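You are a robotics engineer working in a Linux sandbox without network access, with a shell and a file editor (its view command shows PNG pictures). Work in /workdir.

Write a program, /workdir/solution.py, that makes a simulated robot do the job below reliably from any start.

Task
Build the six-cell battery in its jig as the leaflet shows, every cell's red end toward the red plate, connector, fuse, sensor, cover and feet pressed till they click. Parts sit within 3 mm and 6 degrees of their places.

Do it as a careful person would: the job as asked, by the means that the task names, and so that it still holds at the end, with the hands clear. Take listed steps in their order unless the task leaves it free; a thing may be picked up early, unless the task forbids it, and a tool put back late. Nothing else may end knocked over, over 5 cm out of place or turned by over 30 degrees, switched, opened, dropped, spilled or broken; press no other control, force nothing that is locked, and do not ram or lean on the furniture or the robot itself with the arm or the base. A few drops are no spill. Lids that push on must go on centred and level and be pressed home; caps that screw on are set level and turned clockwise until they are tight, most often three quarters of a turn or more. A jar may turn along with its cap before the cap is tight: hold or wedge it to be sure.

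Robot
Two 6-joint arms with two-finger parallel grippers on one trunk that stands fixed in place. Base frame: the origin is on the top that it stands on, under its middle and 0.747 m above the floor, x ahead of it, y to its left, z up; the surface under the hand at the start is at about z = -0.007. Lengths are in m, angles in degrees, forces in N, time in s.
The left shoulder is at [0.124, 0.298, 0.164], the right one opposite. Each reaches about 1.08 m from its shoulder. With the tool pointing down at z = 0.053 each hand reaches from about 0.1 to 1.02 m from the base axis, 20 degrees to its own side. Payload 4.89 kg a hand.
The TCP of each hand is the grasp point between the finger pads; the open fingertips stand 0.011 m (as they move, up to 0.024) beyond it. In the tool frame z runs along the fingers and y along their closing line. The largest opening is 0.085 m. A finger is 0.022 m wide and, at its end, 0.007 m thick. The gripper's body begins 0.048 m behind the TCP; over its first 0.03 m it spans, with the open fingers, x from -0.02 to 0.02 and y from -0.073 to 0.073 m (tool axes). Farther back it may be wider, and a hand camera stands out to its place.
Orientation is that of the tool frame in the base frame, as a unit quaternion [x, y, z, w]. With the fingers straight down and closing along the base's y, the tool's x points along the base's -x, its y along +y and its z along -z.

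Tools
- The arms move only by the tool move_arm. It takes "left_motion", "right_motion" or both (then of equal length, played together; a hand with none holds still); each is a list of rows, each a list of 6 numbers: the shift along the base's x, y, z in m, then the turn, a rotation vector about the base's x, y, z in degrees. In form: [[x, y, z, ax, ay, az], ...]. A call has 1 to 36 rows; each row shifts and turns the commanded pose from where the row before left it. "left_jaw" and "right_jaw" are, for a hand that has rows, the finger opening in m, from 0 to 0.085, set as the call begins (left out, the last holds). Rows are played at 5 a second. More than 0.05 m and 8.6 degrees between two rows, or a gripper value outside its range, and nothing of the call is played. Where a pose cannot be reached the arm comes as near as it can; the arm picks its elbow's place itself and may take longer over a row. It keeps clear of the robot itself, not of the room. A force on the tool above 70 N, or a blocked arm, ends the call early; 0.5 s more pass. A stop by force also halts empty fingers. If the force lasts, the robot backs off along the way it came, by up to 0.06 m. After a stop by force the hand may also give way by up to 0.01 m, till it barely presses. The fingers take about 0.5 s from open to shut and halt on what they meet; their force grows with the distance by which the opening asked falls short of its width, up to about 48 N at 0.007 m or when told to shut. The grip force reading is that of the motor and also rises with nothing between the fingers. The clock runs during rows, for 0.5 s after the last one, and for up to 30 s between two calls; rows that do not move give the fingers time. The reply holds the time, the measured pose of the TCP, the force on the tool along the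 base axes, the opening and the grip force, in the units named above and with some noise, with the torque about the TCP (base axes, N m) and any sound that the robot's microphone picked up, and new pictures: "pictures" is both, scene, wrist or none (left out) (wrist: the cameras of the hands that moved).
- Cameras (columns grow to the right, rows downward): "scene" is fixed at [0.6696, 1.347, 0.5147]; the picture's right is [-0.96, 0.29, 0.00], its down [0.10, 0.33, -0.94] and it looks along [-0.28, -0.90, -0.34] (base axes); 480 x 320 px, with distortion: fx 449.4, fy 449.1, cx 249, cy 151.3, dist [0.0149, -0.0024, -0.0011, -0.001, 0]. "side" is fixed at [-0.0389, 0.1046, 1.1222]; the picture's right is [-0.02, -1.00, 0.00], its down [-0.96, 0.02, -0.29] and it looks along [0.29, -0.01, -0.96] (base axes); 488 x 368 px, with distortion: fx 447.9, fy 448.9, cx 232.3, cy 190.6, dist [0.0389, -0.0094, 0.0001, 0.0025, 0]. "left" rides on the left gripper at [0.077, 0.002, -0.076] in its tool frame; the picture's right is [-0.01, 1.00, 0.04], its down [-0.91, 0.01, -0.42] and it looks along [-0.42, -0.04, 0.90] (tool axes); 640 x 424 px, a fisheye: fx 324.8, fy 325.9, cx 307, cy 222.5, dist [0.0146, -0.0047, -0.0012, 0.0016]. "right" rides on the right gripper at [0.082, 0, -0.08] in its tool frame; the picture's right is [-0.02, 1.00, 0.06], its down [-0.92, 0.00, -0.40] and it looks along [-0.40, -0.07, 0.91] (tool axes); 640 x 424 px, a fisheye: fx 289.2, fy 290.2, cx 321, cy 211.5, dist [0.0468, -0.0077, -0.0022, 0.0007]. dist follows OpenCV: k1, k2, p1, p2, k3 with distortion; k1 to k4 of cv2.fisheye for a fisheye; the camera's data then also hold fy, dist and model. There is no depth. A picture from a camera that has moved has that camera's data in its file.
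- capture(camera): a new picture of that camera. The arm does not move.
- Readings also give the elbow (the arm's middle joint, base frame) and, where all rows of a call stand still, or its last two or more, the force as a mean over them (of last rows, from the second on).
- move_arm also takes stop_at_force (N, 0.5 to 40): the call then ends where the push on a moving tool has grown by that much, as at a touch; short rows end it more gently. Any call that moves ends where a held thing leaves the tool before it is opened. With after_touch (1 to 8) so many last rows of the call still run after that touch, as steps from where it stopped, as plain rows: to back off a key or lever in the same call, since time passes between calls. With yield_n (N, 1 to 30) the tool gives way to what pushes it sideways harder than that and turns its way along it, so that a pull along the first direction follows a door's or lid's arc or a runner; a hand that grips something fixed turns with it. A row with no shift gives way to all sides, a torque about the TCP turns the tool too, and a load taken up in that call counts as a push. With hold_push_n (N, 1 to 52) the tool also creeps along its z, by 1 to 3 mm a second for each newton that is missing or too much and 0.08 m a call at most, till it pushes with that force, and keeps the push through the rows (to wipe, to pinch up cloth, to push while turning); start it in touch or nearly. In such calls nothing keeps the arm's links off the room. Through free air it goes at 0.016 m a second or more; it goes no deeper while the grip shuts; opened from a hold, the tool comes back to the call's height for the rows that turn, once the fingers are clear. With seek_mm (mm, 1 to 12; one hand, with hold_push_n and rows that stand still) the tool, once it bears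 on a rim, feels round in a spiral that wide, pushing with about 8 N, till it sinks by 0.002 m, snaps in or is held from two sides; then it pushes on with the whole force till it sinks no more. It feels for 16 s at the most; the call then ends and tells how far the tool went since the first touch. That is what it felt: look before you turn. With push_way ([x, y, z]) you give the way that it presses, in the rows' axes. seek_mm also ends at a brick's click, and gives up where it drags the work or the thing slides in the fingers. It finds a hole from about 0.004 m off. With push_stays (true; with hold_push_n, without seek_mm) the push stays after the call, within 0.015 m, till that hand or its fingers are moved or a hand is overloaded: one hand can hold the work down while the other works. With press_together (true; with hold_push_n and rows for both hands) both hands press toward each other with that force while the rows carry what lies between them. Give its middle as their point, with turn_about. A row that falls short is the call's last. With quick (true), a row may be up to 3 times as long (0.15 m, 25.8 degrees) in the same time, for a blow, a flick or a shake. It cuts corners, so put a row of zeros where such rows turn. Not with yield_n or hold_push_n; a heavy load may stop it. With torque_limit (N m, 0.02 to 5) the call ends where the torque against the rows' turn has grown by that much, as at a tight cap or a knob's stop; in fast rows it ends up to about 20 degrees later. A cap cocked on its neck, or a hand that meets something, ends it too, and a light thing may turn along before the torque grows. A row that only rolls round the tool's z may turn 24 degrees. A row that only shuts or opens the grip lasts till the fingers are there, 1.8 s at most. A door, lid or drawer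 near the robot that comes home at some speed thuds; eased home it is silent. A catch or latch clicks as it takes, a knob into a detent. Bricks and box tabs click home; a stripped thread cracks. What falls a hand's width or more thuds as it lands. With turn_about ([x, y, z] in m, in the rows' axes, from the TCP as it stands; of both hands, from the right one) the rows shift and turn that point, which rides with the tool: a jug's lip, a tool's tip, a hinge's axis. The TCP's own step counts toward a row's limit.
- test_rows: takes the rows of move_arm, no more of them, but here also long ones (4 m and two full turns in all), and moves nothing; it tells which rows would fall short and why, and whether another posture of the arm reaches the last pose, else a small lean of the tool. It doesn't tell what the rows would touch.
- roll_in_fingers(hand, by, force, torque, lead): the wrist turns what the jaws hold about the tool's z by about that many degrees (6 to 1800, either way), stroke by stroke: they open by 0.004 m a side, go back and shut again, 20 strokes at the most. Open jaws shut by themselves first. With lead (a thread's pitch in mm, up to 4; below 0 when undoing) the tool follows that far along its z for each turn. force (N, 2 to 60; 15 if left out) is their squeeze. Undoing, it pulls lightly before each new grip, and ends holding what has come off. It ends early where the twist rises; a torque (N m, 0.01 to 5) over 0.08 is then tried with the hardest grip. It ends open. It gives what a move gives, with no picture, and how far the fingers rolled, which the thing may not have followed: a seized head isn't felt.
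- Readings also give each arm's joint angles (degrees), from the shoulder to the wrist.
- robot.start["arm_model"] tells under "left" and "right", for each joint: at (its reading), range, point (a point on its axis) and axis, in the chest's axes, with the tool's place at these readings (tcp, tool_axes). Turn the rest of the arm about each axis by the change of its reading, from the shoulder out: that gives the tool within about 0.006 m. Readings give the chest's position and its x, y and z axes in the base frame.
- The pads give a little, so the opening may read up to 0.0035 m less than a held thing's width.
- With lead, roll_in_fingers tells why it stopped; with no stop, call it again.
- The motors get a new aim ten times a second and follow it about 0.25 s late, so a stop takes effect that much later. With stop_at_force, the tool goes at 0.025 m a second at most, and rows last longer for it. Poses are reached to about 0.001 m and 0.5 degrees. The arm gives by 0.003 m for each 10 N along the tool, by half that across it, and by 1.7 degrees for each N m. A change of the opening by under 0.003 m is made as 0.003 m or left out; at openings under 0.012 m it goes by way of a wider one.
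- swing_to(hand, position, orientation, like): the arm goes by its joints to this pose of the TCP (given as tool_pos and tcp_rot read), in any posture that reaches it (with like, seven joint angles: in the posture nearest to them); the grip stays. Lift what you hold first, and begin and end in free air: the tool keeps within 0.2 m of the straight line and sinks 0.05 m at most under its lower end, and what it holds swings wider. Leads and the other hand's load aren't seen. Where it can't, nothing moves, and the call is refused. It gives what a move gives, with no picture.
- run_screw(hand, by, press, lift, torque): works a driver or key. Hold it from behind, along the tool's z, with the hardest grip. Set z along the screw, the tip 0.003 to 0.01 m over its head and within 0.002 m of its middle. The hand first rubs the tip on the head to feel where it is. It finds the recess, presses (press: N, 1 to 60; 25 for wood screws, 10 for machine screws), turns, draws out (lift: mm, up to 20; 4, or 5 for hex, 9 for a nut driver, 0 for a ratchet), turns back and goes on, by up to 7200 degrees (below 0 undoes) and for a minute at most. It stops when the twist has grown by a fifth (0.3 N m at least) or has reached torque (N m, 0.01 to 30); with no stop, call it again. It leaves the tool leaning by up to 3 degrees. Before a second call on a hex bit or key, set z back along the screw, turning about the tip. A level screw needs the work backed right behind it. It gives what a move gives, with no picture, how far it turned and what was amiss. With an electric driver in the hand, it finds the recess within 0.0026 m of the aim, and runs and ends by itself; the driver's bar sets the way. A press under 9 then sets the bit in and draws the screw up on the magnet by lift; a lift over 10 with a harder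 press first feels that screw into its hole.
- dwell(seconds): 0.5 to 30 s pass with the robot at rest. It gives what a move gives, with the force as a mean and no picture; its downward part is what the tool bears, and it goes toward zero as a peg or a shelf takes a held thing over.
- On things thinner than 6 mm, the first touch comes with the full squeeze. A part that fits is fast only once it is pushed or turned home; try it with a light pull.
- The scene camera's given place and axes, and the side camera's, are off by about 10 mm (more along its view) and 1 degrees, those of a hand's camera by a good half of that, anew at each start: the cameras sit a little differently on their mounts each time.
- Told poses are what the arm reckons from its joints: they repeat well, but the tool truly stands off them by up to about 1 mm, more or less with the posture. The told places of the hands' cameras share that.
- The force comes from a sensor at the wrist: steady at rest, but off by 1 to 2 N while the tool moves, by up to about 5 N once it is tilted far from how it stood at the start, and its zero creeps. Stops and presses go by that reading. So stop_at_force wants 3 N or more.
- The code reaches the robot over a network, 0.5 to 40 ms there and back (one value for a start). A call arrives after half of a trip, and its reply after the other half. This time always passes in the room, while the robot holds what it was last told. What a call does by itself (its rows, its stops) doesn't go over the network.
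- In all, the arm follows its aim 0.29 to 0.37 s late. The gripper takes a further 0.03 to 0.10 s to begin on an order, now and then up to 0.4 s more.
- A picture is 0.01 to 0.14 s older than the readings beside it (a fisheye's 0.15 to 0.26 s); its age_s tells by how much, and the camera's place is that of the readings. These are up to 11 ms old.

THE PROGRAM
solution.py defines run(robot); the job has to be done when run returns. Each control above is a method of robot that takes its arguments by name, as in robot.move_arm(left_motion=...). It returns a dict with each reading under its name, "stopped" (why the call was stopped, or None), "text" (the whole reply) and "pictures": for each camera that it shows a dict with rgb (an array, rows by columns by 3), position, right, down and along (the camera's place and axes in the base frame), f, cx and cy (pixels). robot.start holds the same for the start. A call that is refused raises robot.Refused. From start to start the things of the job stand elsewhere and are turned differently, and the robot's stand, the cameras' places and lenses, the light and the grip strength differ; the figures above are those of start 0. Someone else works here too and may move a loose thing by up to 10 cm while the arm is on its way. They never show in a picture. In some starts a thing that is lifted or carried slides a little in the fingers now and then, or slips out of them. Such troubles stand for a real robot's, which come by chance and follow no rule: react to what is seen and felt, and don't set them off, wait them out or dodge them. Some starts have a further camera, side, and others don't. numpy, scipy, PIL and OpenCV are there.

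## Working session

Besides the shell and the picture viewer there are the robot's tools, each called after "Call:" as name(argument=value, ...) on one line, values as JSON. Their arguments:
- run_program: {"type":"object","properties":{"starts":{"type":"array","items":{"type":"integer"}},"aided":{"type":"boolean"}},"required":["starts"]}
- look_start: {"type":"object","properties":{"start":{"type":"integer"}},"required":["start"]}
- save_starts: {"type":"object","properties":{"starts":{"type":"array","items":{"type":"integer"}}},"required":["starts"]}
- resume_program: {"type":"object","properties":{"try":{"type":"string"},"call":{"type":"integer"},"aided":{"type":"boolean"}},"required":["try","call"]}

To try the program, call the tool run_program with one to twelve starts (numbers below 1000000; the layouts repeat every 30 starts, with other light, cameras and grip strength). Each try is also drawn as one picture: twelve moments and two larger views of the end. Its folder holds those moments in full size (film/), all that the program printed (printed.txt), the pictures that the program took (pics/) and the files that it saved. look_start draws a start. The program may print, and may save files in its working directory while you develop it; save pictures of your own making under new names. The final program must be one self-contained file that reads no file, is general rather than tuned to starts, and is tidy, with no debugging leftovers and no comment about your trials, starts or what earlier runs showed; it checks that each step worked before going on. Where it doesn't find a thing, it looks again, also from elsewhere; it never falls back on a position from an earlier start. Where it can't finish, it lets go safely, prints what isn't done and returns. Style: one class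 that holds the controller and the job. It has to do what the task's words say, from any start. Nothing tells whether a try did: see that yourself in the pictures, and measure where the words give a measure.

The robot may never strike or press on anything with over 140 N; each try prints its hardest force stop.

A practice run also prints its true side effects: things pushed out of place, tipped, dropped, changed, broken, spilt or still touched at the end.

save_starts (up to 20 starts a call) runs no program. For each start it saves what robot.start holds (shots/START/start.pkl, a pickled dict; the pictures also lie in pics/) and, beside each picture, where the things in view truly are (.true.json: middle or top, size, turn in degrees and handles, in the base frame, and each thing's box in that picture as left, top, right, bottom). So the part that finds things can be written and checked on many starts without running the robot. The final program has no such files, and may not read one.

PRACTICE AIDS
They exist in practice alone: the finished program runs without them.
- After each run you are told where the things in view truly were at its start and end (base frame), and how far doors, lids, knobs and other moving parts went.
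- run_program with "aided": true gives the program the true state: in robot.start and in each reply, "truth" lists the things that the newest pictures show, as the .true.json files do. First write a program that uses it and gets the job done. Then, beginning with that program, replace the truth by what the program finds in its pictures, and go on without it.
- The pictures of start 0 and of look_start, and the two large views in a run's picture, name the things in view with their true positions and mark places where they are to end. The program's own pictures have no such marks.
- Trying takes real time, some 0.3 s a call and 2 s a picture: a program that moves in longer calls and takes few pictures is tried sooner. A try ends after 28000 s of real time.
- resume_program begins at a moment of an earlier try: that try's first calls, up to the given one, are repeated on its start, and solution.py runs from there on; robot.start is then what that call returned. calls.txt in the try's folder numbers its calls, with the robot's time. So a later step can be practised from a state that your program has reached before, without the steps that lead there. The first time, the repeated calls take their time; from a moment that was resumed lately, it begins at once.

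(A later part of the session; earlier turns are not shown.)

```bash
cd /workdir && cat src/h_plan.py; cat tail.py mk.sh rep.sh ed.py
```

```text
    # ------------------------------------------------------------ planning

    def relief(self, skip=None):
        """The heights of the bench and of all parts but one."""
        relief = self.ground.copy()
        for part in self.parts:
            if part is not skip:
                stamp(relief, part.kind.model, part.frame)
        return relief

    def fitted(self, name=None):
        return [part for part in self.parts if name in (part.kind.name, None) and part.seat is not None]

    def loose(self, name=None):
        return [part for part in self.parts if name in (part.kind.name, None) and part.seat is None]

    def free_seats(self, kind):
        return sorted(set(range(len(kind.seats))) - {part.seat for part in self.fitted(kind.name)})

    def seat_pose(self, kind, seat):
        shell = self.fitted("shell")
        return (shell[0].frame if shell else shifted(self.jig, kind.model.half[2] * EZ)) @ kind.seats[seat]

    def seat_under(self, part):
        """The free seat in whose mouth a loose part already stands the right way round, or None."""
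        for seat, twin in itertools.product(self.free_seats(part.kind), part.kind.twins):
            miss = step_between(self.seat_pose(part.kind, seat) @ pose(axes=twin), part.frame)
            if (np.abs(miss) < (2.5, 2.5, 9, 10, 10, 23 if part.kind.name == "foot" else 6)).all():
                return seat
        return None

    def free_spots(self, part, relief):
        """Some places on the bare table, with room round them, that both arms reach with ease."""
        space = cv2.distanceTransform(np.uint8((relief < self.level + MM) & (self.paint == TABLE)), cv2.DIST_L2, 3) * MM
        spots = placed(self.jig, lattice((-0.45, 0.45), (-0.26, 0.3), -JIG_HEIGHT, 0.01))
        reaches = np.array([np.linalg.norm((spots - BASE[hand])[:, :2], axis=1) for hand in SIDE])
        spare = under(space, spots) - part.kind.model.half[0]
        merit = (np.minimum(spare, 0.05) - 0.4 * np.abs(reaches - reaches.clip(0.36, 0.7)).sum(0)
                 - 0.6 * np.maximum(0.2 - np.linalg.norm(spots[:, :2], axis=1), 0) - (spare < 0.008)
                 - 0.8 * np.maximum(0.13 - box_gap(spots + 0.1 * EZ, *self.boxes[0]), 0))
        chosen = []
        while len(chosen) < 5:
            chosen.append(spots[merit.argmax()])
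            merit[np.linalg.norm(spots - chosen[-1], axis=1) < 0.07] -= 0.5
        return chosen

    def picks(self, kind, frame, reliefs):
        """The ways to take a part at a pose, as (hand, indices of grasps, their merits, opening)."""
        grasps = kind.grasps
        tools = frame @ grasps.frames
        for width, slack in itertools.product(np.unique(grasps.widths), (0.012, 0.006)):
            opening = min(width + slack, WIDEST)
            index = np.flatnonzero((grasps.widths == width) & (opening > width + 0.0015) & (tools[:, 2, 2] < STEEPEST) & (np.abs(tools[:, 2, 1]) < 0.5))
            near, wide = (headroom(relief, tools[index], gripper_points(width, opening)) for relief in reliefs)
            merits = (grasps.merits[index] - 1.2 * tools[index, 2, 2] + 60 * np.minimum(near, 0.0025)
                      + 60 * np.clip(wide, -0.004, 0) + 40 * slack)
            index, merits = index[near > 0.6 * MM], merits[near > 0.6 * MM]
            if len(index):
                keys = np.c_[grasps.groups[index], (tools[index, :3, 3] / 0.005).round()]
                _, some, spread = np.unique(keys, return_index=True, return_inverse=True, axis=0)
                for hand in SIDE:
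                    ease = self.ease(hand, tools[index[some]], opening)[spread.ravel()]
                    tried = [np.abs((tools[index] - tool) * (1, 1, 1, 10)).max((1, 2)) < 0.2 for who, tool in self.failed if who == hand]
                    able = (ease > -1) & (sum(tried) < 2)
                    yield hand, index[able], (merits + ease - 0.15 * len(tried) - 0.4 * sum(tried))[able], opening

    def ease(self, hand, tools, opening):
        """How much low tool poses suit an arm; -1 where it can't get there and away again."""
        room = np.minimum(self.best_room(hand, tools, opening=opening, low=True), self.best_room(hand, self.hovering(tools, 0.015), opening=opening))
        reach = np.linalg.norm(tools[:, :3, 3] - BASE[hand], axis=1)
        return np.where(room > 0.002, 25 * np.minimum(room, 0.01) - 0.3 * reach - np.maximum(reach - 0.8, 0) + 0.03 * (hand == self.hand), -1)

    def transfers(self, part, picks, goals, relief, seat):
        """The ways to bring a part to any of some goals, best first."""
        kind, found = part.kind, []
        if seat is None:
            longest_drop, dislikes = 0.005 if abs(goals[0][2, 2]) < 0.5 else 0.3 * MM, (300, 1)
        else:
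            longest_drop, dislikes = 0.012 if kind.name == "cell" else 0.003, (70, 6)
        twins = pose(axes=np.array(kind.twins if seat is not None or len(kind.twins) < 3 else [np.eye(3)]))
        for hand, index, merits, opening in picks:
            if not len(index):
                continue
            width, options = kind.grasps.widths[index[0]], []
            points = gripper_points(width, width + RELEASE)
            for rank, (goal, twin) in enumerate(itertools.product(goals, twins)):
                tools = goal @ twin @ kind.grasps.frames[index]
                able = np.flatnonzero(tools[:, 2, 2] < (STEEPEST if seat is None else -0.9 if kind.model.half[0] < 0.1 else -0.68))
                drops = np.maximum(MM - headroom(relief, tools[able], points), 0)
                total = merits[able] - np.dot(dislikes, (drops, 1 + tools[able, 2, 2])) - 0.3 * rank / len(goals) / len(twins)
                order = np.argsort(-total)
                order = order[drops[order] < longest_drop]
                for best in order[np.unique(kind.grasps.groups[index[able[order]]], return_index=True)[1]]:
                    options.append(Record(part=part, hand=hand, grasp=kind.grasps.frames[index[able[best]]], width=width, opening=opening,
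                                          goal=goal @ twin, twin=twin, seat=seat, merit=total[best], taker=None))
            options = sorted(options, key=lambda option: -option.merit)[:400]
            if options:
                ease = self.ease(hand, np.array([option.goal @ option.grasp for option in options]), width + RELEASE)
                found += [altered(option, merit=option.merit + each) for option, each in zip(options, ease) if each > -1]
        return sorted(found, key=lambda option: -option.merit)

    def plan(self, part, frame, stages=(0, 1, 2, 3)):
        """The next move for a part, or None: to its seat (0), else onto a free spot, upright (1), lying (2) or just as it is (3)."""
        kind, relief = part.kind, self.relief(part)
        reliefs = widened(relief, 2), widened(relief, 5)
        picks = list(self.picks(kind, frame, reliefs))
        for stage in stages:
            if stage == 0 and kind.name == "board" and frame[2, 2] < 0.5:
                options = self.hand_overs(part, frame, relief)
            elif stage == 0:
                seat = self.seat_under(altered(part, frame=frame)) or self.free_seats(kind)[0]
                options = self.transfers(part, picks, [self.seat_pose(kind, seat)], widened(relief, 1), seat)
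            else:
                rest = kind.rests[min(stage, len(kind.rests)) - 1] if stage < 3 else self.levelled(kind, frame)[:3, :3]
                goals = [pose(spot, turn(EZ, way) @ rest) for spot in self.free_spots(part, relief) for way in range(0, 360, 30)]
                options = self.transfers(part, picks, self.settled(kind.model, np.array(goals)), reliefs[1], None)
            for option in options[:60:6]:
                if stage != 2 or self.plan(part, option.goal, (1, 0)):
                    return option
        return None

    def hand_overs(self, part, frame, relief):
        """At most one way to take the lying board by its long edges, near an end, and pass it to the other hand."""
        kind, (length, _, height) = part.kind, part.kind.model.half
        levelling = pose(axes=turn(EX, np.degrees(np.arctan2(frame[2, 2], frame[2, 1]))))
        ends, shares, leans, depths = np.array(list(itertools.product((1, -1), (0.75, 0.55, 0.95), (0, 20, 40), np.arange(1.7, 5, 0.2) * MM))).T
        axes = turn(np.outer(-ends * leans, EZ)) @ turn(EX, 90) @ turn(np.outer(90 - 90 * ends, EZ))
        corners = np.outer(ends * shares * length, EX) - np.outer(depths - np.sin(np.radians(leans)) * PAD_WIDTH / 2, EY)
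        edges = Record(frames=pose(corners - tip_reach(2 * height) * axes[:, :, 2], axes), widths=np.full(len(ends), 2 * height),
                       merits=400 * depths - leans / 30 - np.abs(shares - 0.75), groups=ends + leans)
        gives = [(merit, hand, edges.frames[each], opening)
                 for hand, index, merits, opening in self.picks(altered(kind, grasps=edges), frame @ levelling, (widened(relief, 2), widened(relief, 5)))
                 for each, merit in zip(index, merits)]
        meetings = np.array([pose(spot + 0.085 * EZ, turn(EZ, way) @ turn(EX, roll))
                             for spot in self.free_spots(part, relief) for way in range(0, 360, 15) for roll in (35, 45, 55)])
        for _, hand, grasp, opening in sorted(gives, key=lambda give: -give[0])[:60:4]:
            frames, away = kind.grasps.frames, -np.sign(grasp[0, 3])
            index = np.flatnonzero((frames[:, 2, 2] < -0.99) & (frames[:, 0, 0] * away > 0.9) & ((frames[:, 0, 3] - grasp[0, 3]) * away > 0.046))
            takes = self.transfers(part, [(OTHER[hand], index, kind.grasps.merits[index], 0.022)], [self.seat_pose(kind, 0)], widened(relief, 1), 0)
            if takes:
                tools = {hand: meetings @ grasp, OTHER[hand]: meetings @ takes[0].grasp}
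                room = np.min([self.room(each, tools[each] @ pose(back * EZ), tools[OTHER[each]], 0.03) for each in SIDE for back in (-0.03, -0.08)], 0)
                strain = sum(np.abs(arm_state(each, tools[each])[0][:, 2:] - (100, 110, 90, 0)) @ (1, 0.5, 1, 0.3) for each in SIDE)
                if room.max() > 0.008:
                    meeting = meetings[np.argmin(strain + 1000 * (room < 0.008))]
                    return [Record(part=part, hand=hand, grasp=levelling @ grasp, width=2 * height, opening=opening, seat=0,
                                   goal=meeting @ inverse(levelling), taker=altered(takes[0], grip=meeting @ takes[0].grasp))]
        return []


# ---- development tail
import pickle, time, traceback, sys, glob
np.set_printoptions(precision=1, suppress=True, linewidth=200)
_LOG = open('log.txt', 'w'); _T0 = time.time(); _S = Record(n=0, t=0.0, views=0, truth={}, B=None)
import re
def L(*a): print('%d %.0fs' % (_S.n, _S.t), re.sub(r'\.(?=[ \]])', '', re.sub(r'\s+', ' ', ' '.join(map(str, a)))).replace('[ ', '[').replace(' ]', ']'), file=_LOG, flush=True)
_print = print
def print(*a, **k):
    if 'file' in k: return _print(*a, **k)
    L('!!', *a); _print(*a)
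class Spy:
    def __init__(s, r): s.r = r; s.start = r.start; s.Refused = r.Refused
    def __getattr__(s, name):
        def call(*a, **k):
            r = getattr(s.r, name)(*a, **k); _S.n += 1; _S.t = r.get('time', _S.t)
            if r.get('truth') and r.get('pictures'): _S.truth = r['truth']
            if name == 'test_rows':
                if 'fall short' in r['text']: L('  test', r['text'][:260])
            else:
                h = 'left' if 'left_motion' in k else 'right'
                why = str(r['stopped'] or '').replace('the force on the tool changed by as much as was asked', 'TOUCH').split('; the commanded')[0].split('hand): ')[-1]
                extra = {x: r[x] for x in r if not x.startswith(('left', 'right', 'chest', 'stop')) and x not in ('text', 'time', 'pictures', 'truth', 'head pan, tilt') and r[x]}
                if extra or why not in ('', 'TOUCH') or 'hold_push_n' in k or (h + '_jaw' in k and not np.any(k[h + '_motion'])) or np.linalg.norm(r[h + '_contact_force']) > 8:
                    L('    ', h[0], ' '.join('%s %g' % (x[-6:], round(v, 4)) for x, v in k.items() if isinstance(v, (int, float))), np.array(r[h + '_tool_pos']) * 1000, 'F', np.array(r[h + '_contact_force']).round(), 'open %.1f/%.0f' % (r[h + '_opening'] * 1000, r[h + '_grasp_force']), why, extra or '')
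            return r
        return call
def _true(name, frame):
    c = [t for t in _S.truth if name in t['name']]
    if not c: return ''
    t = min(c, key=lambda t: np.linalg.norm(frame[:3, 3] - t['centre']))
    return 'est-true %s yaw %.0f tilt %s' % ((frame[:3, 3] - t['centre']) * 1000, wrapped(heading(frame[:3, 0]) - t['yaw']), t['tilt'])
def _d(a, b): return np.r_[(b - a)[:3, 3] * 1000, turn_between(a, b)]
def _wrap(name):
    def deco(f):
        old = getattr(BatteryBuilder, name); setattr(BatteryBuilder, name, lambda B, *a, **k: f(B, lambda: old(B, *a, **k), *a)); return f
    return deco
def _state(B):
    d = {k: v for k, v in vars(B).items() if k not in ('robot', 'reply', 'troubles', 'get_bearings') + _BIG}
    d['parts'] = [altered(p, kind=p.kind.name, views=[]) for p in B.parts]
    if B.load: d['load'] = altered(B.load, part=[p is B.load.part for p in B.parts].index(True))
    return d
_BIG = ('ground', 'paint', 'fussy', 'surface', 'rays', 'fixtures', 'kinds', 'jig_shape', 'footing', 'rim', 'bare', 'fixed')
@_wrap('picture')
def _(B, f, *a):
    v = f(); _S.views += 1; fr = sys._getframe(); names = []
    while fr: names.append(fr.f_code.co_name); fr = fr.f_back
    tag = [n for n in names if hasattr(BatteryBuilder, n) and n not in ('picture', 'look')][0]
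    w = altered(v, png=cv2.imencode('.png', v.image.astype(np.uint8))[1], tag=tag, n=_S.n, truth=_S.truth, state=_state(B)); del w.image, w.lit, w.clear
    with open('views.bin', 'ab') as o: pickle.dump(w, o)
    return v
@_wrap('get_bearings')
def _(B, f):
    f(); import zlib; open('big.bin', 'wb').write(zlib.compress(pickle.dumps({k: getattr(B, k) for k in _BIG[:6]}), 1))
    L('scale %.4f level %.1f' % (B.scale, B.level * 1000), 'jig', B.jig[:3, 3] * 1000, '%.1f' % heading(B.jig[:3, 0]), 'offset', B.offset['left'] * 1000)
@_wrap('map_bench')
def _(B, f, st):
    f(); G = inverse(B.jig) @ st; L('leaflet', G[:2, 3] * 1000, '%.1f %.3f' % (heading(G[:3, 0]), np.linalg.norm(G[:3, 0])))
@_wrap('take_stock')
def _(B, f, *a):
    n = len(B.parts); f(); L('stock', '; '.join('%s %s %.2f' % (p.kind.name[:5], (p.frame[:2, 3] * 1000).astype(int), p.trust) for p in B.parts[n:]), 'MISSING', [k for k in B.kinds if B.missing(k)])
@_wrap('advance')
def _(B, f, part, *a):
    pickle.dump(_state(B), open('state_%d.pkl' % _S.n, 'wb')); L('==', part.kind.name, part.frame[:3, 3] * 1000, 'wall %.0f' % (time.time() - _T0)); return f()
@_wrap('examine')
def _(B, f, part, *a):
    f(); L('  examined up', part.frame[2, :3], _true(part.kind.name, part.frame))
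@_wrap('confirm')
def _(B, f, part, *a):
    o = part.frame; f(); L('  confirmed', _d(o, part.frame), _true(part.kind.name, part.frame))
@_wrap('pick')
def _(B, f, p):
    L('  plan', p.hand, 'seat', p.seat, 'w %.0f/%.0f' % (p.width * 1000, p.opening * 1000), 'tilt %.0f>%.0f' % tuple(np.degrees(np.arccos(-min(1, max(-1, (x @ p.grasp)[2, 2])))) for x in (p.part.frame, p.goal)), 'tip', placed(p.grasp, tip_reach(p.width) * EZ) * 1000, p.goal[:3, 3] * 1000); return f()
@_wrap('sight_load')
def _(B, f, v, *a):
    o = B.load.held; r = f(); L('  load', _d(o, B.load.held), 'sup', r and round(r, 2), _true(B.load.part.kind.name, v.tool @ B.load.held)); return r
@_wrap('sight_jig')
def _(B, f, *a):
    r = f(); s = B.fitted('shell'); L('  jig', _d(B.jig, r @ B.jig), 'shell', _d(B.jig, s[0].frame)[[0, 1, 5]] if s else ''); return r
@_wrap('lower')
def _(B, f, goal, *a):
    r = f(); L('  lower', r if r is None else '%.1f' % (r * 1000), 'err', _d(goal, B.tool(B.hand))[:3]); return r
def run(robot):
    B = _S.B = BatteryBuilder(Spy(robot))
    if RESUME:
        import zlib, shutil
        d = glob.glob('/workdir/runs/%s*' % RESUME[0])[0]; _S.n = RESUME[1]; shutil.copy(d + '/big.bin', '.')
        vars(B).update(pickle.load(open(d + '/state_%d.pkl' % RESUME[1], 'rb'))); vars(B).update(pickle.loads(zlib.decompress(open(d + '/big.bin', 'rb').read())))
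        B.kinds, B.jig_shape = part_kinds(B.scale), jig_model(B.scale)
        for p in B.parts: p.kind = B.kinds[p.kind]
        B.bare = B.ground; B.map_battery()
        B.get_bearings = lambda: None
    try: (globals().get('probe') or BatteryBuilder.build)(B)
    except Exception as e: L('EXC', repr(e), [(f.name, f.lineno) for f in traceback.extract_tb(e.__traceback__) if f.name not in ('_', '<lambda>')]); _print('EXC', repr(e))
    try: B.draw_up(); B.find_leaflet()
    except Exception as e: L('no leaflet', repr(e))
    T = robot.capture(camera='scene').get('truth') or []; T = T + [t for t in _S.truth if all(np.linalg.norm(np.subtract(t['centre'], u['centre'])) > .003 for u in T)]
    sh = [t for t in T if 'shell' in t['name']]
    if sh and hasattr(B, 'kinds'):
        F = pose(sh[0]['centre'], turn(EZ, sh[0]['yaw'])); out = ['shell %s' % _d(shifted(B.jig, B.kinds['shell'].model.half[2] * EZ), F)[[0, 1, 2, 5]]]
        for n, k in list(B.kinds.items())[1:]:
            for t in [t for t in T if n in t['name']]:
                p = placed(inverse(F), t['centre']); d = min((p - s[:3, 3] for s in k.seats), key=np.linalg.norm)
                out.append('%s %s y%.0f t%s' % (n[:5], d * 1000, wrapped(t['yaw'] - sh[0]['yaw']), t['tilt']))
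        L('FINAL', '; '.join(out))
    L('done wall %.0f cpu %.0f' % (time.time() - _T0, time.process_time()))
#!/bin/bash
# mk.sh [try call [probe.py]] : dev solution (src + tail); mk.sh final : plain
cd /workdir
if [ "$1" = final ]; then cat src/*.py > solution.py; else
R=None; [ -n "$1" ] && [ "$1" != - ] && R="('$1', $2)"
(cat src/*.py; echo "RESUME = $R"; cat tail.py $3) > solution.py; fi
python -m py_compile solution.py && wc -l solution.py
#!/bin/bash
# rep.sh RUN : short report of each start of a run
cd /workdir; for d in runs/$1_*; do python - $d <<'P'
import sys,re
t=open(sys.argv[1]+'/log.txt').read(); f=re.search('FINAL (.*)',t); bad=[]
for e in (f.group(1).split('; ') if f else []):
    v=[float(x) for x in re.search(r'\[(.*?)\]',e).group(1).split()]; y=re.search(r' y(-?\d+) t(\d+)',e); yaw,tilt=(int(y.group(1)),int(y.group(2))) if y else (0,0); n=e[:4]
    if max(map(abs,v))>2 or (n!='foot' and min(abs(yaw),999 if n in('cell','cove') else 180-abs(yaw))>4) or (n!='cell' and tilt>4): bad.append(e if max(map(abs,v))<30 else n)
print(sys.argv[1][5:],t.strip().split('\n')[-1],'snaps',t.count("'snap'"),'seeks',t.count('eek_mm'),'picks',t.count(' plan '),'BAD:' if bad else 'ok','; '.join(bad[:5]))
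P
done
./lf.sh $1
import glob
def _f(a):
    c=[f for f in sorted(glob.glob('/workdir/src/*.py'))+['/workdir/tail.py'] if a in open(f).read()]; assert len(c)==1,(a,c); return c[0]
def sub(a,b):
    f=_f(a); s=open(f).read(); assert s.count(a)==1,(f,a,s.count(a)); open(f,'w').write(s.replace(a,b))
def put(new,old=None):
    """replace the function/method with the name of new's first def (or old) by new"""
    import re
    new=new.strip('\n')+'\n'; m=re.search(r'^( *)def (\w+)\(',new,re.M); ind=m.group(1); head='\n'+ind+'def '+(old or m.group(2))+'('
    c=[f for f in sorted(glob.glob('/workdir/src/*.py')) if head in open(f).read()]; assert len(c)==1,(head,c)
    s=open(c[0]).read(); i=s.index(head)+1; L=s[i:].split('\n'); k=1
    while k<len(L) and (not L[k].strip() or L[k].startswith(ind+' ')): k+=1
    while not L[k-1].strip(): k-=1
    open(c[0],'w').write(s[:i]+new+'\n'.join(L[k:]))
```

```bash
cd /workdir && cat src/g_find.py
```

```text
    # ------------------------------------------------------------ finding parts

    def settled(self, model, frames):
        """The poses, raised or lowered till the model touches the bare bench; the very rim of a step doesn't count."""
        points = placed(frames, np.vstack([model.corners, model.points]))
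        return shifted(frames, (under(self.footing, points) - points[..., 2]).max(-1)[..., None] * EZ)

    def beneath(self, part):
        """The loose parts over which a part has come to lie."""
        earlier = itertools.takewhile(lambda other: other is not part, self.parts)
        return [other for other in earlier if other.seat is None
                and overlap(altered(part, frame=shifted(part.frame, (other.frame - part.frame)[2, 3] * EZ)), other, 0.04, -MM)]

    def rest_on(self, props, views):
        """Counts some loose parts as bench for the search that follows; returns the views for it."""
        self.map_battery(props)
        return [discounted(view, props) for view in views]

    def cut_outs(self, kind, spot, views, skip=None):
        """Up to three near views of a spot from different sides, marked for a kind of part."""
        points = np.vstack([spot + CORNERS * kind.model.half.max() * [0.6, 0.6, 0], [spot] * 4])
        rays = np.array([view.camera[:3, 3] - spot for view in views])
        worth = np.array([sample(view.clear, project(view, points)).mean() ** 3 for view in views]) * rays[:, 2] / dot(rays, rays) ** 1.5
        others = [(part.kind.model, part.frame) for part in without(self.parts, skip, *self.fixed) if np.linalg.norm(part.frame[:3, 3] - spot) < 0.3]
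        chosen = []
        while not chosen or len(chosen) < 3 and worth.max() > 0:
            chosen.append(marked(altered(views[worth.argmax()], rim=self.rim), kind.model, spot, others))
            worth *= np.minimum(np.linalg.norm(unit(rays) - unit(rays[worth.argmax()]), axis=1), 0.7)
        return chosen

    def search(self, kind, spot, views):
        """For each way in which a kind of part can rest, its likeliest rough poses near a spot."""
        model, size = kind.model, kind.model.half.max()
        slope = min(50 * np.ptp(under(self.ground, spot + lattice((-size, size), (-size, size), 0, size / 6))) / size, 50) * (size < 0.06)

        def frames(values, rest):
            axes = turn(values[:, 2:3] * EZ) @ turn(values[:, 3:] @ [EX, EY]) @ rest
            return self.settled(model, pose(spot + values[:, :2] @ [EX, EY], axes))

        found = []
        for rest in kind.rests:
            half, stride = np.abs(rest) @ model.half, 0.002 + size / 12
            values = self.chance.uniform(-1, 1, (int((100 + 6000 * size) * (1 + slope / 30)), 5)) * np.r_[0.8 * half[:2], 180, slope, slope]
            values[:int(100 + 6000 * size), 3:] = 0
            values[:, :2] = (turn(values[:, 2:3] * EZ)[:, :2, :2] @ values[:, :2, None])[..., 0]
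            noise = np.r_[stride, stride, 75 * stride / size, np.minimum(0.14 / half[1::-1], 5) + slope / 8]
            for step in np.geomspace(1, 0.0004 / stride, int(6 + 110 * size)):
                trials = frames(values, rest)
                merit, share = pose_scores(model, trials, views)
                if step < 0.7 and share.max() < 0:
                    break
                merit -= np.abs(merit).max() * 0.015 * trials[:, 2, 3] / MM
                best = values[np.argsort(-merit)[:int(4 + 12 * step)]]
                change = self.chance.normal(0, step * noise, (80, 5)) * (self.chance.random((80, 5)) < 0.7)
                change[::5, 2] += 180
                values = np.vstack([best, self.chance.choice(best, 80) + change])
            found += [frames(values[:1], rest)[0] @ pose(axes=flip) for flip in kind.flips if (rest @ flip - rest)[2, 2] > -0.7]
        return found

    def levelled(self, kind, frame):
        """The nearest pose in which a part rests without leaning."""
        ups = np.array([(rest @ flip @ twin)[2] for rest in kind.rests for flip in kind.flips for twin in kind.twins])
        up = frame[:3, :3] @ ups[np.argmax(ups @ frame[2, :3])]
        return self.settled(kind.model, nudged(frame, np.r_[0, 0, 0, unit(np.cross(up, EZ)) * np.degrees(np.arccos(min(up[2], 1)))]))

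    def identify(self, kind, guesses, views, hops=0):
        """The part at the best of some poses once they are fitted; hops are further guesses made round the best."""
        model, found = kind.model, []
        jumps = np.r_[np.minimum(1 + 0.1 * model.half / MM, 7), np.minimum(0.15 / model.half[[1, 0, 0]], 8)]
        for guess in list(guesses) + [None] * hops:
            if guess is None:
                guess = found[0].frame @ nudged(pose(), self.chance.normal(0, jumps) * (self.chance.random(6) < (0.8, 0.4, 0.4, 0.4, 0.3, 0.3)))
            free = self.refine(model, guess, views)
            level = self.refine(model, self.levelled(kind, free[0]), views, SLIDING)
            flat = np.ptp(under(self.ground, placed(level[0], model.points))) < MM
            fits = [(*level, 1), (*free, 0.5 if flat else 0.75)]
            if not flat:
                fits.append((*self.refine(model, self.settled(model, free[0]), views, SLIDING), 0.92))
            for (frame, support, odds), evidence, share in zip(fits, *pose_scores(model, np.array([fit[0] for fit in fits]), views)):
                found.append(Record(kind=kind, frame=frame, evidence=evidence * support ** 1.5 * odds, trust=share + support - 0.4, seat=None, presses=0))
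            found.sort(key=lambda part: -part.evidence)
        rims = lettering(kind.rim, found[0].frame @ pose(axes=kind.twins), views) if kind.rim else []
        if rims and (np.mean(rims) < DARK_RIM) != (kind.colour == "black"):
            return altered(found[0], evidence=found[0].evidence / 2, trust=found[0].trust / 2)
        return found[0]

    def refine(self, model, frame, views, spread=(3, 3, 1.5, 4, 4, 5), windows=(5, 3, 2)):
        """The pose with the model's edges drawn onto those of the views, and how well they agree."""
        blockers = [(part.kind.model, part.frame) for part in self.fixed if box_gap(frame[:3, 3], part.frame, part.kind.model.half) < 0.02]
        step, support = fit_edges(lambda values: [(view, view.camera, model, nudged(frame, values), blockers) for view in views],
                                  spread, windows)
        return nudged(frame, step), support.mean()

    def sightings(self, kind, views, count):
        """Searches the spots where the views show a kind's colour; the likeliest come first."""
        def hint(view):
            like = np.maximum(likeness(kind.colour, view.shades), likeness(kind.colour, view.shades, SIDE_LIGHT))
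            return like * np.maximum(view.odd, 0.7 * dot(view.grain, view.grain) * view.sure * view.bench)

        chart, spots = self.top_view(views, hint, self.level + 0.01)
        taken = np.full(MAP_SHAPE, -1, np.float32)
        for part in without(self.parts, *self.fixed):
            stamp(taken, part.kind.model, part.frame)
        chart[widened(taken[::2, ::2], 4) > -1] = 0
        size = kind.model.half.max()
        chart = cv2.GaussianBlur(chart, (0, 0), min(size / (5 * MM), 5))
        peaks = np.flatnonzero((chart == widened(chart, int(6 + 150 * size))) & (chart > 0.06 * chart.max() + 0.005))
        peaks = peaks[np.argsort(-chart.flat[peaks])[:count]]
        for spot in spots.reshape(-1, 3)[peaks]:
            near = self.cut_outs(kind, spot, views)
            part = self.identify(kind, self.search(kind, spot, near), near)
            part.trust -= 1.2 * np.linalg.norm(near[0].camera[:3, 3] - spot) * (len(near) == 1)
            part.trust -= 0.15 * sum(name == kind.name and np.linalg.norm(part.frame[:3, 3] - place) < 0.015 for name, place in self.dismissed)
            part.trust -= 0.3 * sum(any(overlap(part, other, share, 0) for other in self.loose()) for share in (0.05, 0.4))
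            yield part

    def missing(self, name):
        return max(len(self.kinds[name].seats) - sum(part.kind.name == name for part in self.parts), 0)

    def take_stock(self, views, faintest=0.27):
        """Adds the missing parts that the views show; where kinds compete for a spot the better fit wins."""
        large, bright = ("cover", "shell"), ("plus plate", "fuse", "sensor")
        for names, least, heaped in ((large, 0.3, False), (large, 0.3, True), (("cell",), 0.4, False), (bright, 0.45, False),
                                     (self.kinds, 0.5, False), (self.kinds, 0.5, True), (self.kinds, faintest, False)):
            shown = self.rest_on(self.loose() * heaped, views)
            found = [part for name in names if self.missing(name)
                     for part in self.sightings(self.kinds[name], shown, self.missing(name) + (16 if least == faintest else 6))
                     if part.trust > min(least, 0.27)]
            rivals = []
            for part in sorted(found, key=lambda part: -part.evidence):
                group = next((group for group in rivals if overlap(part, group[0])), None)
                if group:
                    group.append(part)
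                else:
                    rivals.append([part])
            wanted = [name for name in names for _ in range(self.missing(name))]
            picks = [[next((part for part in group if part.kind.name == name), None) for group in rivals] for name in wanted]
            merits = np.array([[part.trust * max(part.evidence, 1) / max(group[0].evidence, 1) if part else 0
                                for part, group in zip(row, rivals)] for row in picks], ndmin=2)
            self.parts += [picks[row][column] for row, column in zip(*linear_sum_assignment(-merits)) if merits[row, column] > least]

    def look_round(self, spot):
        """Adds the missing parts that two wide views of a spot show."""
        first = self.look(spot, None, 12, 0.29)
        second = self.look(spot, heading(spot - first.camera[:3, 3]) + 70, 22, 0.29)
        self.take_stock([self.read(first), self.read(second)], 0.4)

    def find_again(self, part, spot):
        """Forgets where a part was, and looks for it round a spot."""
        self.parts = without(self.parts, part)
        self.look_round(spot)

    def check_place(self, frame, half):
        """Looks for parts that have come to lie within a box; each is taken for the nearest one of its kind."""
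        known, self.parts = self.parts, self.fitted()
        try:
            self.look_round(frame[:3, 3])
            seen, strays = self.loose(), self.loose_within(frame, half)
        finally:
            self.parts = known
        for stray in strays:
            alike = sorted(self.loose(stray.kind.name), key=lambda part: np.linalg.norm((part.frame - stray.frame)[:3, 3]))
            if alike and (overlap(stray, alike[0]) or not self.missing(stray.kind.name)):
                self.parts = without(self.parts, alike[0])
        self.parts = self.parts + strays
        for part in seen:
            if self.missing(part.kind.name) and not any(overlap(part, other, 0.05) for other in self.parts):
                self.parts.append(part)

    def fetch(self, name):
        """The likeliest and nearest loose part of a kind; while none is known, the ways of searching take turns."""
        for _ in range(3):
            if not self.loose(name):
                self.searches += 1
                (self.comb, self.search_bench, self.review)[self.searches % 3]()
        if not self.loose(name):
            raise RuntimeError(f"no {name} was found")
        return min(self.loose(name), key=lambda part: np.linalg.norm(part.frame[:3, 3] - BASE[self.hand]) - 3 * min(part.trust, 0.5))

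    def review(self):
        """Looks closely at the parts for which a missing one may have been mistaken."""
        for part in [part for name in LOOK_ALIKES for part in self.loose(name)]:
            with contextlib.suppress(RuntimeError):
                if any(map(self.missing, LOOK_ALIKES)):
                    self.examine(part)

    def search_bench(self):
        self.take_stock([self.read(view) for view in self.survey(self.chance.uniform(-3, 15))], 0.15)

    def comb(self):
        """Searches the trays and the jig, on which some parts hardly show, with close and slanting views."""
        views = []
        for spot in placed(self.jig, COMBED):
            with contextlib.suppress(RuntimeError):
                views.append(self.read(self.look(spot, self.chance.uniform(0, 360), 32, 0.2)))
        self.take_stock(views, 0.15)

    def recognise(self, kind, part, views):
        """What close views show of a kind of part at the place of a known one."""
        spot = part.frame[:3, 3]
        views = self.cut_outs(kind, spot, views, part)
        seats = [shifted(self.seat_pose(kind, seat), proud * EZ) for seat in self.free_seats(kind) for proud in (0, 0.004, 0.008)]
        guesses = [frame for frame in [part.frame] + seats if np.linalg.norm(frame[:3, 3] - spot) < 0.03]
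        found = self.identify(kind, self.search(kind, spot, views) + guesses, views, 14)
        if kind.sign:
            found.frame = self.right_way_round(kind, found.frame, views)
        if kind.axis is not None:
            rolled = found.frame @ pose(axes=turn(np.outer(range(0, 360, 2), kind.axis)))
            found.frame = rolled[np.argmax(rolled[:, 2, 2] - rolled[:, 2, 0])]
        return found

    def examine(self, part):
        """Pins a loose part down, what it is and which way round it lies, from close views on both its long sides and on an end."""
        kind, spot = part.kind, part.frame[:3, 3]
        side = heading(part.frame[:3, 0 if abs(part.frame[2, 0]) < 0.7 else 2]) + 90 + self.chance.uniform(-15, 15)
        side += 180 * (abs(wrapped(side - heading(self.aim[self.hand][:3, 0]))) > 90)
        end = 90 * np.sign(wrapped(heading(BASE[self.hand] - spot) - side))
        views = [self.read(self.look(spot, side + way, slant, 0.145 + 0.4 * kind.model.half[0])) for way, slant in ((0, 38), (end, 20), (180, 38))]
        views = self.rest_on(self.beneath(part), views)
        found = self.recognise(kind, part, views)
        if kind.name in LOOK_ALIKES and found.trust < 0.7:
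            rivals = [self.recognise(self.kinds[name], part, views) for name in LOOK_ALIKES if name != kind.name and self.free_seats(self.kinds[name])]
            found = max([rival for rival in rivals if rival.trust > 0.35 and rival.evidence > 1.3 * found.evidence] or [found], key=lambda each: each.evidence)
        if found.kind is not kind or found.trust < (0.19 if part.presses or self.seat_under(found) is None else 0.05):
            self.parts += [found] * (found.kind is not kind and not any(overlap(found, other) for other in self.parts if other.kind is found.kind))
            self.find_again(part, spot)
            self.dismissed.append((kind.name, spot))
            raise RuntimeError(f"the {kind.name} wasn't where it had been seen")
        part.frame, part.trust = found.frame, found.trust

    def right_way_round(self, kind, frame, views):
        """Of the poses with the same outline, the one that puts a part's print where the views show it."""
        def clearness(flip):
            marks = lettering(kind.sign, flip @ pose(axes=kind.twins), views)
            return max(marks + [0.9] * int(flip[2, 2] < -0.7), default=1 + 0.05 * flip[2, 2])

        best = max(frame @ pose(axes=np.array(kind.flips)), key=clearness)
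        return self.identify(kind, [best], views).frame

    def confirm(self, part, view):
        """Corrects a part's pose from the hand that is about to take it."""
        kind, spot = part.kind, part.frame[:3, 3]
        views = self.cut_outs(kind, spot, self.rest_on(self.beneath(part), [view]), part)
        frame, support = self.refine(kind.model, part.frame, views, SLIDING, (6, 4, 3, 2))
        if support + pose_scores(kind.model, frame[None], views)[1][0] < 0.42:
            self.find_again(part, spot)
            raise RuntimeError(f"the {kind.name} has moved")
        part.frame = frame
```

```bash
cd /workdir && cat src/c_parts.py; grep -n "def headroom" -A12 src/b_shape.py; grep -n "def gripper_points" -A22 src/*.py; grep -n "def fit_edges" -A45 src/d_vis.py; cat t_rel.py t_sj.py
```

```text
# ---------------------------------------------------------------- the kit, at its nominal size

JIG_HALF, TRAY_HALF = np.array([139.62, 54.59]), np.array([139.7, 129.7])
JIG_HEIGHT, TRAY_HEIGHT = 0.010, 0.006
JIG_LABEL = (-75.36, 75.36), (-51.54, -38.2)
LEAFLET_LEAN = turn(EX, 60.7)
BAYS, ROWS, CHANNEL = (-71.3, 0, 71.3), (-16.3, 5.3), 21.6
STEPS = (("shell",), ("minus plate", "link plate", "plus plate"), ("board", "connector", "fuse", "sensor"),
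         ("cell",), ("cover",), ("foot",))
LOOK_ALIKES = ("minus plate", "link plate", "board", "connector", "foot")

# hue, its latitude, and the ranges of saturation and of brightness on a face that looks up
COLOURS = {"blue": (205, 14, 0.35, 1, 0.35, 3), "red": (0, 12, 0.4, 1, 0.35, 3), "orange": (26, 9, 0.35, 1, 0.5, 3),
           "yellow": (54, 12, 0.45, 1, 0.45, 3), "cream": (55, 22, 0.13, 0.34, 0.65, 3), "green": (128, 28, 0.14, 1, 0.2, 0.85),
           "white": (0, 180, 0, 0.15, 0.68, 3), "paper": (0, 180, 0, 0.15, 0.72, 3), "grey": (0, 180, 0, 0.11, 0.4, 0.9),
           "metal": (0, 180, 0, 0.25, 0.25, 1.15), "slate": (0, 180, 0, 0.15, 0.1, 0.62), "black": (0, 180, 0, 0.25, 0, 0.48)}
SIDE_LIGHT, DARK_RIM = 0.55, -0.11


def jig_model(scale=1.0):
    """The jig, from the middle of its top face; x runs to the plus end, y to the back."""
    solids = [("orange", block(*JIG_HALF, (-9, 0)))]
    for mirror in CORNERS[1::2]:
        solids += [("black", block((113.28, 119.26), (13.58, 35.54), (0, 3.8)) * mirror),
                   ("black", block((97.3, 113.28), (29.56, 35.54), (0, 3.8)) * mirror)]
    return build_model(solids, [outline(*JIG_LABEL, 0.1)], scale=scale, piece=7)


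def tray_model(hand):
    """The tray on that hand's side with its empty nests, from the middle of its top face."""
    if hand == "left":
        nests = [block(6.5, 3.5, (0, 3)) + (x, y, 0) for x in (-90, -30, 30, 90) for y in (-67.5, -108)]
    else:
        nests = [block(2.9, 3, (0, 5)) + (41.8 * k + x, y, 0) for k in np.arange(-2.5, 3) for x in (-9, 9) for y in (41, 91)]
        nests += [block(6, 6, (0, 8)) + (x, -20, 0) for x in (40, 95)]
        nests += [block(3.3, 7.3, (0, 3)) + (x, -20, 0) for x in (-100.2, -20)]
        nests += [block(3.3, 7.3, (0, 3)) + (x, -85, 0) for x in (-99.2, -71, -23.1, -7, 38.9, 51.1)]
    return build_model([("white", block(*TRAY_HALF, (-6, 0)))] + [("grey", nest) for nest in nests], piece=7)


def leaflet_model():
    """The leaflet on its stand, from the middle of its front edge on the table."""
    sheet = block(204, (0, 290), (-2, 0)) @ LEAFLET_LEAN.T + (0, 0, 2)
    return build_model([("white", sheet), ("grey", block(204, (2, 186), (0, 3)))], piece=12)


def leaflet_boxes(stand):
    """Boxes, as (pose, half sizes), that hold the leaflet and the strut behind it; the stand's pose carries its scale."""
    size = np.linalg.norm(stand[:3, 0])
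    sheet, strut = pose(axes=LEAFLET_LEAN) @ pose((0, 0.145, -0.04)), pose((0, 0.14, 0.085))
    return [(scaled(stand @ frame, 1 / size), size * np.array(half) + 0.01)
            for frame, half in ((sheet, (0.206, 0.147, 0.038)), (strut, (0.206, 0.046, 0.085)))]


def surroundings(jig):
    """Boxes that hold the wall behind the bench and the conveyor on its right."""
    return [(jig @ pose((0, 0.94, 0)), np.array([2, 0.5, 2])), (jig @ pose((1.29, 0.2, 0)), np.array([0.5, 0.55, 2]))]


def rough_boxes(jig):
    """Boxes that hold the surroundings and the leaflet, wherever behind the jig it stands."""
    return [(jig @ pose((0, 0.385, 0)), np.array([0.36, 0.2, 0.31]))] + surroundings(jig)


def shell_solids():
    walls = [block(112.4, 28.95, (0, 2)), block(110, (15.13, 17.18), (1, 10.9))]
    for side in (1, -1):
        post = np.vstack([block((102.9, 109.1), (17.5, 25.7), (1, 16.4)), block((104.7, 107.3), (19.3, 23.9), (16.4, 19))])
        walls += [block(112.4, (26.04, 28.95), (0, 10.9)) * [1, side, 1], post * [side, 1, 1],
                  block((109.45, 112.4), 28.95, (0, 10.9)) * [side, 1, 1]]
    walls += [block((bay - 32.9, bay + 32.9), (-6.62, -4.41), (1, 9.6)) for bay in BAYS]
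    walls += [block(xs, (16, 27), (1, 10.1))
              for xs in ((-87.6, -84.3), (-3.15, 3.45), (32.6, 39.6), (56.45, 63.65), (76.4, 79.9))]
    return [("slate", wall) for wall in walls]


def part_kinds(scale):
    """What is known of each kind of part, in a frame at its middle with z up as it is fitted.

    rests: attitudes in which it lies; twins: turns that leave it the same; flips: turns that leave
    its outline the same; sign: the printed patch, and bare ones beside it, that tell those apart;
    rim: a plate's rim and its metal inlay, whose contrast tells the black plate from the white ones;
    grips: (axes with y as the closing line, width, half length and span in z of the gripped face, liking);
    axis: what a round part rolls about; seats: (x, y, height of its bottom, heading) in the shell; crown: where it is pressed;
    catch: the height over its seat from which a part that clicks has to be pushed.
    """
    level, half_turn = np.eye(3), turn(EZ, 180)
    lying, on_end, lengthwise = turn(EX, 90), turn(EY, 90), turn(EZ, -90)
    kinds = {}

    def add(name, solids, grips, seats, rests=(level,), twins=(level,), flips=(level,),
            sign=None, rim=None, axis=None, catch=0, crown=None, **drawing):
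        rise = max(corners[:, 2].max() for _, corners in solids) / 2
        size = scale * MM
        kinds[name] = Record(
            name=name, colour=solids[0][0], model=build_model(solids, scale=scale, origin=rise * EZ, **drawing),
            rests=rests, twins=twins, flips=flips, sign=sign, rim=rim, axis=axis, catch=catch * size,
            crown=(rise * EZ if crown is None else crown - rise * EZ) * size,
            grasps=grasp_set([(axes, width * size, length * size, np.array(span) * size, liking)
                              for axes, width, length, span, liking in grips]),
            seats=[pose(np.array([x, y, z + rise - 9.5]) * size, turn(EZ, way)) for x, y, z, way in seats])

    def printed(normal, across, tint, *patches):
        return Record(normal=normal, across=across, tint=tint, patches=[patch * scale * MM for patch in patches])

    def band(low, high):
        return lattice((-3.5, 3.5), 3.95, (low, high), 0.6)

    arm = np.array([(1.2, -1.2, 2.3), (3.8, -1.2, 2.3), (3.8, 1.2, 2.3), (1.2, 1.2, 2.3)])
    add("shell", shell_solids(), [(level, 58, 60, (-9.5, 1.5), 0)], [(0, 0, 0, 0)], flips=(level, half_turn), crown=(0, CHANNEL, 10.9), piece=6,
        marks=[arm @ turn(EZ, way) + (bay + 20, y, 0) for way in (0, 90, 180, 270) for bay in BAYS for y in (-15.63, 6.36)])
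    rim = printed(EY, 0 * EZ, np.full(3, 1 / 3), np.vstack([lattice((-18.5, 18.5), 2.5, z, 1) for z in (7.4, -5)]),
                  np.vstack([lattice((-15, 15), 2.5, z, 1) for z in (4, -1.5)]))
    for name, colour, places in (("minus", "black", (-106.9,)), ("link", "white", (-35.65, 35.65)), ("plus", "red", (106.9,))):
        add(name + " plate", [(colour, block(20.05, 2.5, (0, 17), 2)), ("metal", block(17.2, 2.55, (4.5, 14.8)))],
            [(level, 5, 20, (-6.5, 8.5), 0), (lengthwise, 40.1, 2.5, (-6.5, 8.5), -0.3), (lying, 17, 19, (-1.9, 1.9), -0.5)],
            [(x, -5.5, 2.5, 90) for x in places],
            rests=(level, lying), twins=(level, half_turn), flips=(level, turn(EY, 180)), rim=None if name == "plus" else rim, piece=3)
    faces = lying, half_turn @ lying
    chips = block((8, 18), (8.4, 15.1), (0, 2.18)), block((-32.06, -26.15), (9.2, 14), (0, 2.18))
    pads = [outline((x - 1.37, x + 1.37), (13.83, 17.8), 0.86) for x in (-14.83, -9.83, -4.83, 23.29, 28.29, 33.29)]
    add("board", [("metal", block(40.15, 3.95, (0, 5.42), 1.6)), ("metal", block(38.96, 0.81, (17.9, 18)))]
        + [("black", chip @ face.T) for chip in chips for face in faces] + [("green", block(38.96, 0.81, (5.41, 17.95)))],
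        [(level, 3, 39, (-4, 9), 0), (lengthwise, 80.2, 3.95, (-8, -5), -0.6)], [(-43.7, CHANNEL, 2.5, 0)],
        rests=(level, turn(EX, 100)), twins=(level, half_turn), marks=pads, faces=faces)
    grasps = kinds["board"].grasps
    bumps = np.array([placed(inverse(grasps.frames), (np.vstack(chips) @ face.T - 9 * EZ) * scale * MM) for face in faces])
    pinched = (np.abs(bumps[..., 0]) < PAD_WIDTH / 2 + 0.0015) & (bumps[..., 2] < tip_reach(0) + 0.0015)
    grasps.merits -= pinched.any(-1).all(0) & (grasps.widths < 0.01)  # chips under both pads would twist the board
    pins = np.vstack([lattice(x, (-1.8, 1.8), 10.5, 0.6) for x in range(-9, 10, 3)])
    for name, colour, half, height, x, flips, sign in (
            ("connector", "cream", 14.05, 21, 18, (0, 180), printed(EZ, EX, (0, 0, -12), pins, pins + 1.5 * EX)),
            ("fuse", "orange", 8, 17.5, 48, (0, 90, 180, 270), printed(EY, EZ, (-3, 0, 3), band(3.8, 5.8), band(-1, 1) * [0.4, 1, 1])),
            ("sensor", "yellow", 6, 17.5, 70, (0, 180), printed(EY, EZ, (-6, -6, 0), band(4.4, 5.6), band(1.9, 2.4), band(7.6, 7.8)))):
        span = 1.6 - height / 2, height / 2
        add(name, [(colour, block(half, 3.95, (0, height), 1.6))],
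            [(level, 7.9, half, span, 0), (lengthwise, 2 * half, 3.95, span, -0.3), (lying, height, half - 1, (-3.1, 3.1), -0.4)],
            [(x, CHANNEL, 2.5, 0)],
            rests=(level, lying, on_end), twins=(level, half_turn), flips=[turn(EY, flip) for flip in flips],
            sign=sign, catch=6.7, piece=2.5)
    add("cell", [("blue", drum([(-32, 9.13), (18.3, 9.13)], 0) + 9.13 * EZ), ("red", drum([(18.3, 9.13), (32, 9.13)], 0) + 9.13 * EZ)],
        [(lengthwise, 65, 6, (-2.1, 7.9), 0), (level, 18.2, 32, (-3.1, -0.9), -0.3)], [(x, y, 2.7, 0) for y in ROWS[::-1] for x in BAYS],
        twins=[turn(EX, roll) for roll in range(-45, 46, 15)], axis=EX, piece=4.5)
    hole = np.roll(drum([(12.3, 3.2), (12.3, 3.2)], sides=8), 1, axis=0)[:9]
    add("cover", [("slate", block(112.35, 28.9, (0, 12.25)))], [(level, 58, 60, (-6.1, 6.1), 0)], [(0, 0, 11.2, 0)],
        flips=(level, half_turn), catch=4.8, piece=6, prints=[("paper", outline((-60.18, 60.18), (-24.22, 12.07), 12.3))],
        marks=[outline((3, 33), (17.3, 25.9), 12.3)] + [hole + (x, CHANNEL, 0) for x in (-93, 93)])
    add("foot", [("grey", drum([(7.3, 7), (15.3, 6.9)], sides=16)), ("slate", drum([(0, 2.2), (2, 3), (7.3, 3)], sides=12))],
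        [(turn(EZ, way), 13.6, 4, (-0.35, 7.35), 0) for way in range(0, 180, 45)] + [(lying, 15.3, 2.5, (-2.5, 2.5), -0.8)],
        [(x, CHANNEL, 16.4, 0) for x in (-93, 93)],
        rests=(level, turn(EY, 90), turn(EY, 57), turn(EY, 180)), twins=[turn(EZ, way) for way in range(0, 360, 45)], axis=EZ, catch=4.8, piece=3)
    return kinds
175:def headroom(relief, tools, points):
176-    """For each tool pose, how far the lowest of its points stays above a height map."""
177-    points = placed(tools, points)
178-    return (points[..., 2] - under(relief, points)).min(-1)
src/b_shape.py:141:def gripper_points(*openings):
src/b_shape.py-142-    """Points, in the tool frame, on whatever of the gripper and its camera may meet the bench first."""
src/b_shape.py-143-    points = [lattice((-38, 38), (-45, 45), -66, 20), lattice(88, (-18, 18), (-104, -80), 13)]
src/b_shape.py-144-    for opening in openings:
src/b_shape.py-145-        gap, tip = opening / 2 / MM, tip_reach(opening) / MM
src/b_shape.py-146-        finger = np.vstack([lattice((-11, 11), (gap, gap + 7.5), tip, 4.5), lattice((-11, 11), (gap + 1, gap + 11), tip - 7, 8),
src/b_shape.py-147-                            lattice((-11, 11), (gap + 1, gap + 12), tip - 18, 12), lattice((-15, 15), (gap + 2, gap + 22), tip - 38, 16),
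src/b_shape.py-148-                            lattice((-20, 20), 0.4 * gap + 57, tip - 62, 21)])
src/b_shape.py-149-        points += [finger, finger * [1, -1, 1]]
src/b_shape.py-150-    return np.vstack(points) * MM
src/b_shape.py-151-
src/b_shape.py-152-
src/b_shape.py-153-def grasp_set(grips):
src/b_shape.py-154-    """Tool poses in a part's frame, with their widths and merits; a group shares one orientation."""
src/b_shape.py-155-    found = []
src/b_shape.py-156-    leans = [0, 180] + [side * lean for side in (1, -1) for lean in (15, 30, 37, 45, 60, 75, 90, 105, 120, 135, 150)]
src/b_shape.py-157-    for group, ((across, width, length, span, liking), flip, lean) in enumerate(itertools.product(grips, (0, 180), leans)):
src/b_shape.py-158-        axes = across @ turn(EY, lean) @ turn(EZ, flip) @ DOWN
src/b_shape.py-159-        face = lattice((-length, length), 0, span, 0.7 * MM) @ across.T
src/b_shape.py-160-        sideways, _, depth = (face @ axes).T
src/b_shape.py-161-        wanted = min(min(2 * length, PAD_WIDTH) * np.ptp(span) * 0.75, 130 * MM * MM)
src/b_shape.py-162-        for offset in MM * np.array([0, -2, 2, -4, 4, -6, 6, -8, 8, -10, 10, -13, 13, -20, 20, -33, 33, -45, 45]):
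src/b_shape.py-163-            strip = np.abs(sideways - offset) < PAD_WIDTH / 2 - MM
127:def fit_edges(scene, spread, windows, start=None):
128-    """Fits parameters so that models lie on the pictures' edges.
129-
130-    scene(parameters) lists (view, camera pose, model, model pose, things in front), and
131-    spread says how far each parameter is expected to lie from zero.  Returns the
132-    parameters and, for each entry, the share of its edges that the picture bears out.
133-    """
134-    spread = np.asarray(spread, float)
135-    values = np.zeros(len(spread)) if start is None else np.array(start, float)
136-
137-    def observe(window):
138-        found = []
139-        for view, camera, model, frame, blockers in scene(values):
140-            middles, spans = edges_in_sight(view, camera, model, frame, blockers)
141-            found.append((middles,) + measure_edges(view, camera, placed(frame, middles), spans @ frame[:3, :3].T, window))
142-        return found
143-
144-    def misses(trial, found):
145-        return np.concatenate([dot(unit(placed(inverse(camera) @ frame, middles)), planes) * view.focal[0]
146-                               for (view, camera, _, frame, _), (middles, planes, _, _) in zip(scene(trial), found)])
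147-
148-    for window in windows:
149-        found = observe(window)
150-        miss, strength = misses(values, found), np.concatenate([each[2] for each in found])
151-        slopes = np.array([(misses(values + step, found) - miss) / 0.01 for step in 0.01 * np.eye(len(values))]).T
152-        step = np.zeros(len(values))
153-        for softness in (1.0, 0.5, 0.25, 0.2):
154-            weight = strength / (1 + ((miss + slopes @ step) / (softness * window)) ** 2)
155-            normal = slopes.T @ (slopes * weight[:, None]) + np.diag(spread ** -2)
156-            step = -np.linalg.solve(normal, slopes.T @ (weight * miss) + values / spread ** 2)
157-        values = values + step
158-    support = [np.sum(strength * np.exp(-offset ** 2)) / (len(strength) + 1) for _, _, strength, offset in observe(2.5)]
159-    return values, np.array(support)
160-
161-
162-# ---------------------------------------------------------------- telling parts from the bench
163-
164-TABLE, TRAY, JIG, PLINTH = 1, 2, 3, 4
165-GROUND_SPREAD = {TABLE: (0.05, 0.2, 0.13), TRAY: (0.025, 0.13, 0.05), JIG: (0.07, 0.18, 0.1), PLINTH: (0.05, 0.2, 0.15)}
166-
167-
168-def greenness(image):
169-    return (image[..., 1] - image[..., 0]) / (image[..., 1] + image[..., 0] + 5)
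170-
171-
172-def likeness(name, shades, light=1.0, shadow=1.0):
import glob,re,numpy as np,collections,sys
sys.path.insert(0,'.')
from dev import tip_reach
D=collections.defaultdict(list)
for f in sorted(glob.glob('runs/%s*_*/log.txt'%(sys.argv[1] if len(sys.argv)>1 else '0[23]'))):
    t=open(f).read(); s=re.search(r'scale (\S+) level (\S+)',t)
    if not s: continue
    sc,lev=float(s[1]),float(s[2]); name=None; st=0
    for l in t.split('\n'):
        m=re.search(r'== (\w+)',l)
        if m: name=m[1]; st=0; F=0
        m=re.search(r' plan \w+ seat (\w+) w (\d+)/\d+ tilt \d+>(\d+)',l)
        if m: w,tilt=int(m[2]),int(m[3])
        m=re.search(r' jig \[\S+ \S+ (\S+) .*shell',l)
        if m and name: st=1; dz=float(m[1])
        m=re.search(r"F \[\S+ \S+ (\S+)\].*snap",l)
        if m: F=float(m[1])
        m=re.search(r't_jaw (\S+) \[\S+ \S+ (\S+)\] F \[(.*?)\] open (\S+)/',l)
        if m and st==1:
            st=2; D[name].append((float(m[4])-1000*float(m[1]),float(m[2])-dz-1000*tip_reach(float(m[1]))-(lev+10+10.85*sc),w,tilt,F,f[5:8]+f[14:17]))
for k,v in D.items():
    a=np.array([x[:2] for x in v]); print(k,len(v),'open-asked',np.percentile(a[:,0],[0,10,50,90,100]).round(1),'tip over wall',np.percentile(a[:,1],[0,5,25,50,90]).round(1))
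    if k in('sensor','fuse','connector','board'): print('   ',[tuple(np.round(x[:5],1).tolist())+x[5:] for x in sorted(v,key=lambda x:-x[0])[:4]],'\n   ',[tuple(np.round(x[:5],1).tolist())+x[5:] for x in sorted(v,key=lambda x:x[1])[:5]])
"""support of the host's edges in sight_jig"""
from rv import *
import dev
out=[]; G=BatteryBuilder.sight_jig.__globals__; old=G['fit_edges']
def spy(*a,**k): r=old(*a,**k); spy.s=r[1]; return r
G['fit_edges']=spy
for d in sorted(glob.glob('runs/0[23]*_*/views.bin'))[int(sys.argv[1])::2]:
    run=d.split('/')[1]
    if run[:3] in('025','026','032','020','021'): continue
    V=[v for v in rviews(run) if v.tag in('insert','press_in_place')]
    for v in V[:40]:
        B=builder(run,v)
        if not B.fitted('shell'): continue
        wake(v); B.sight_jig(v); out.append((run,v.n,B.load and B.load.part.kind.name,*spy.s))
pickle.dump(out,open('cases/sj%s.bin'%sys.argv[1],'wb'))
```

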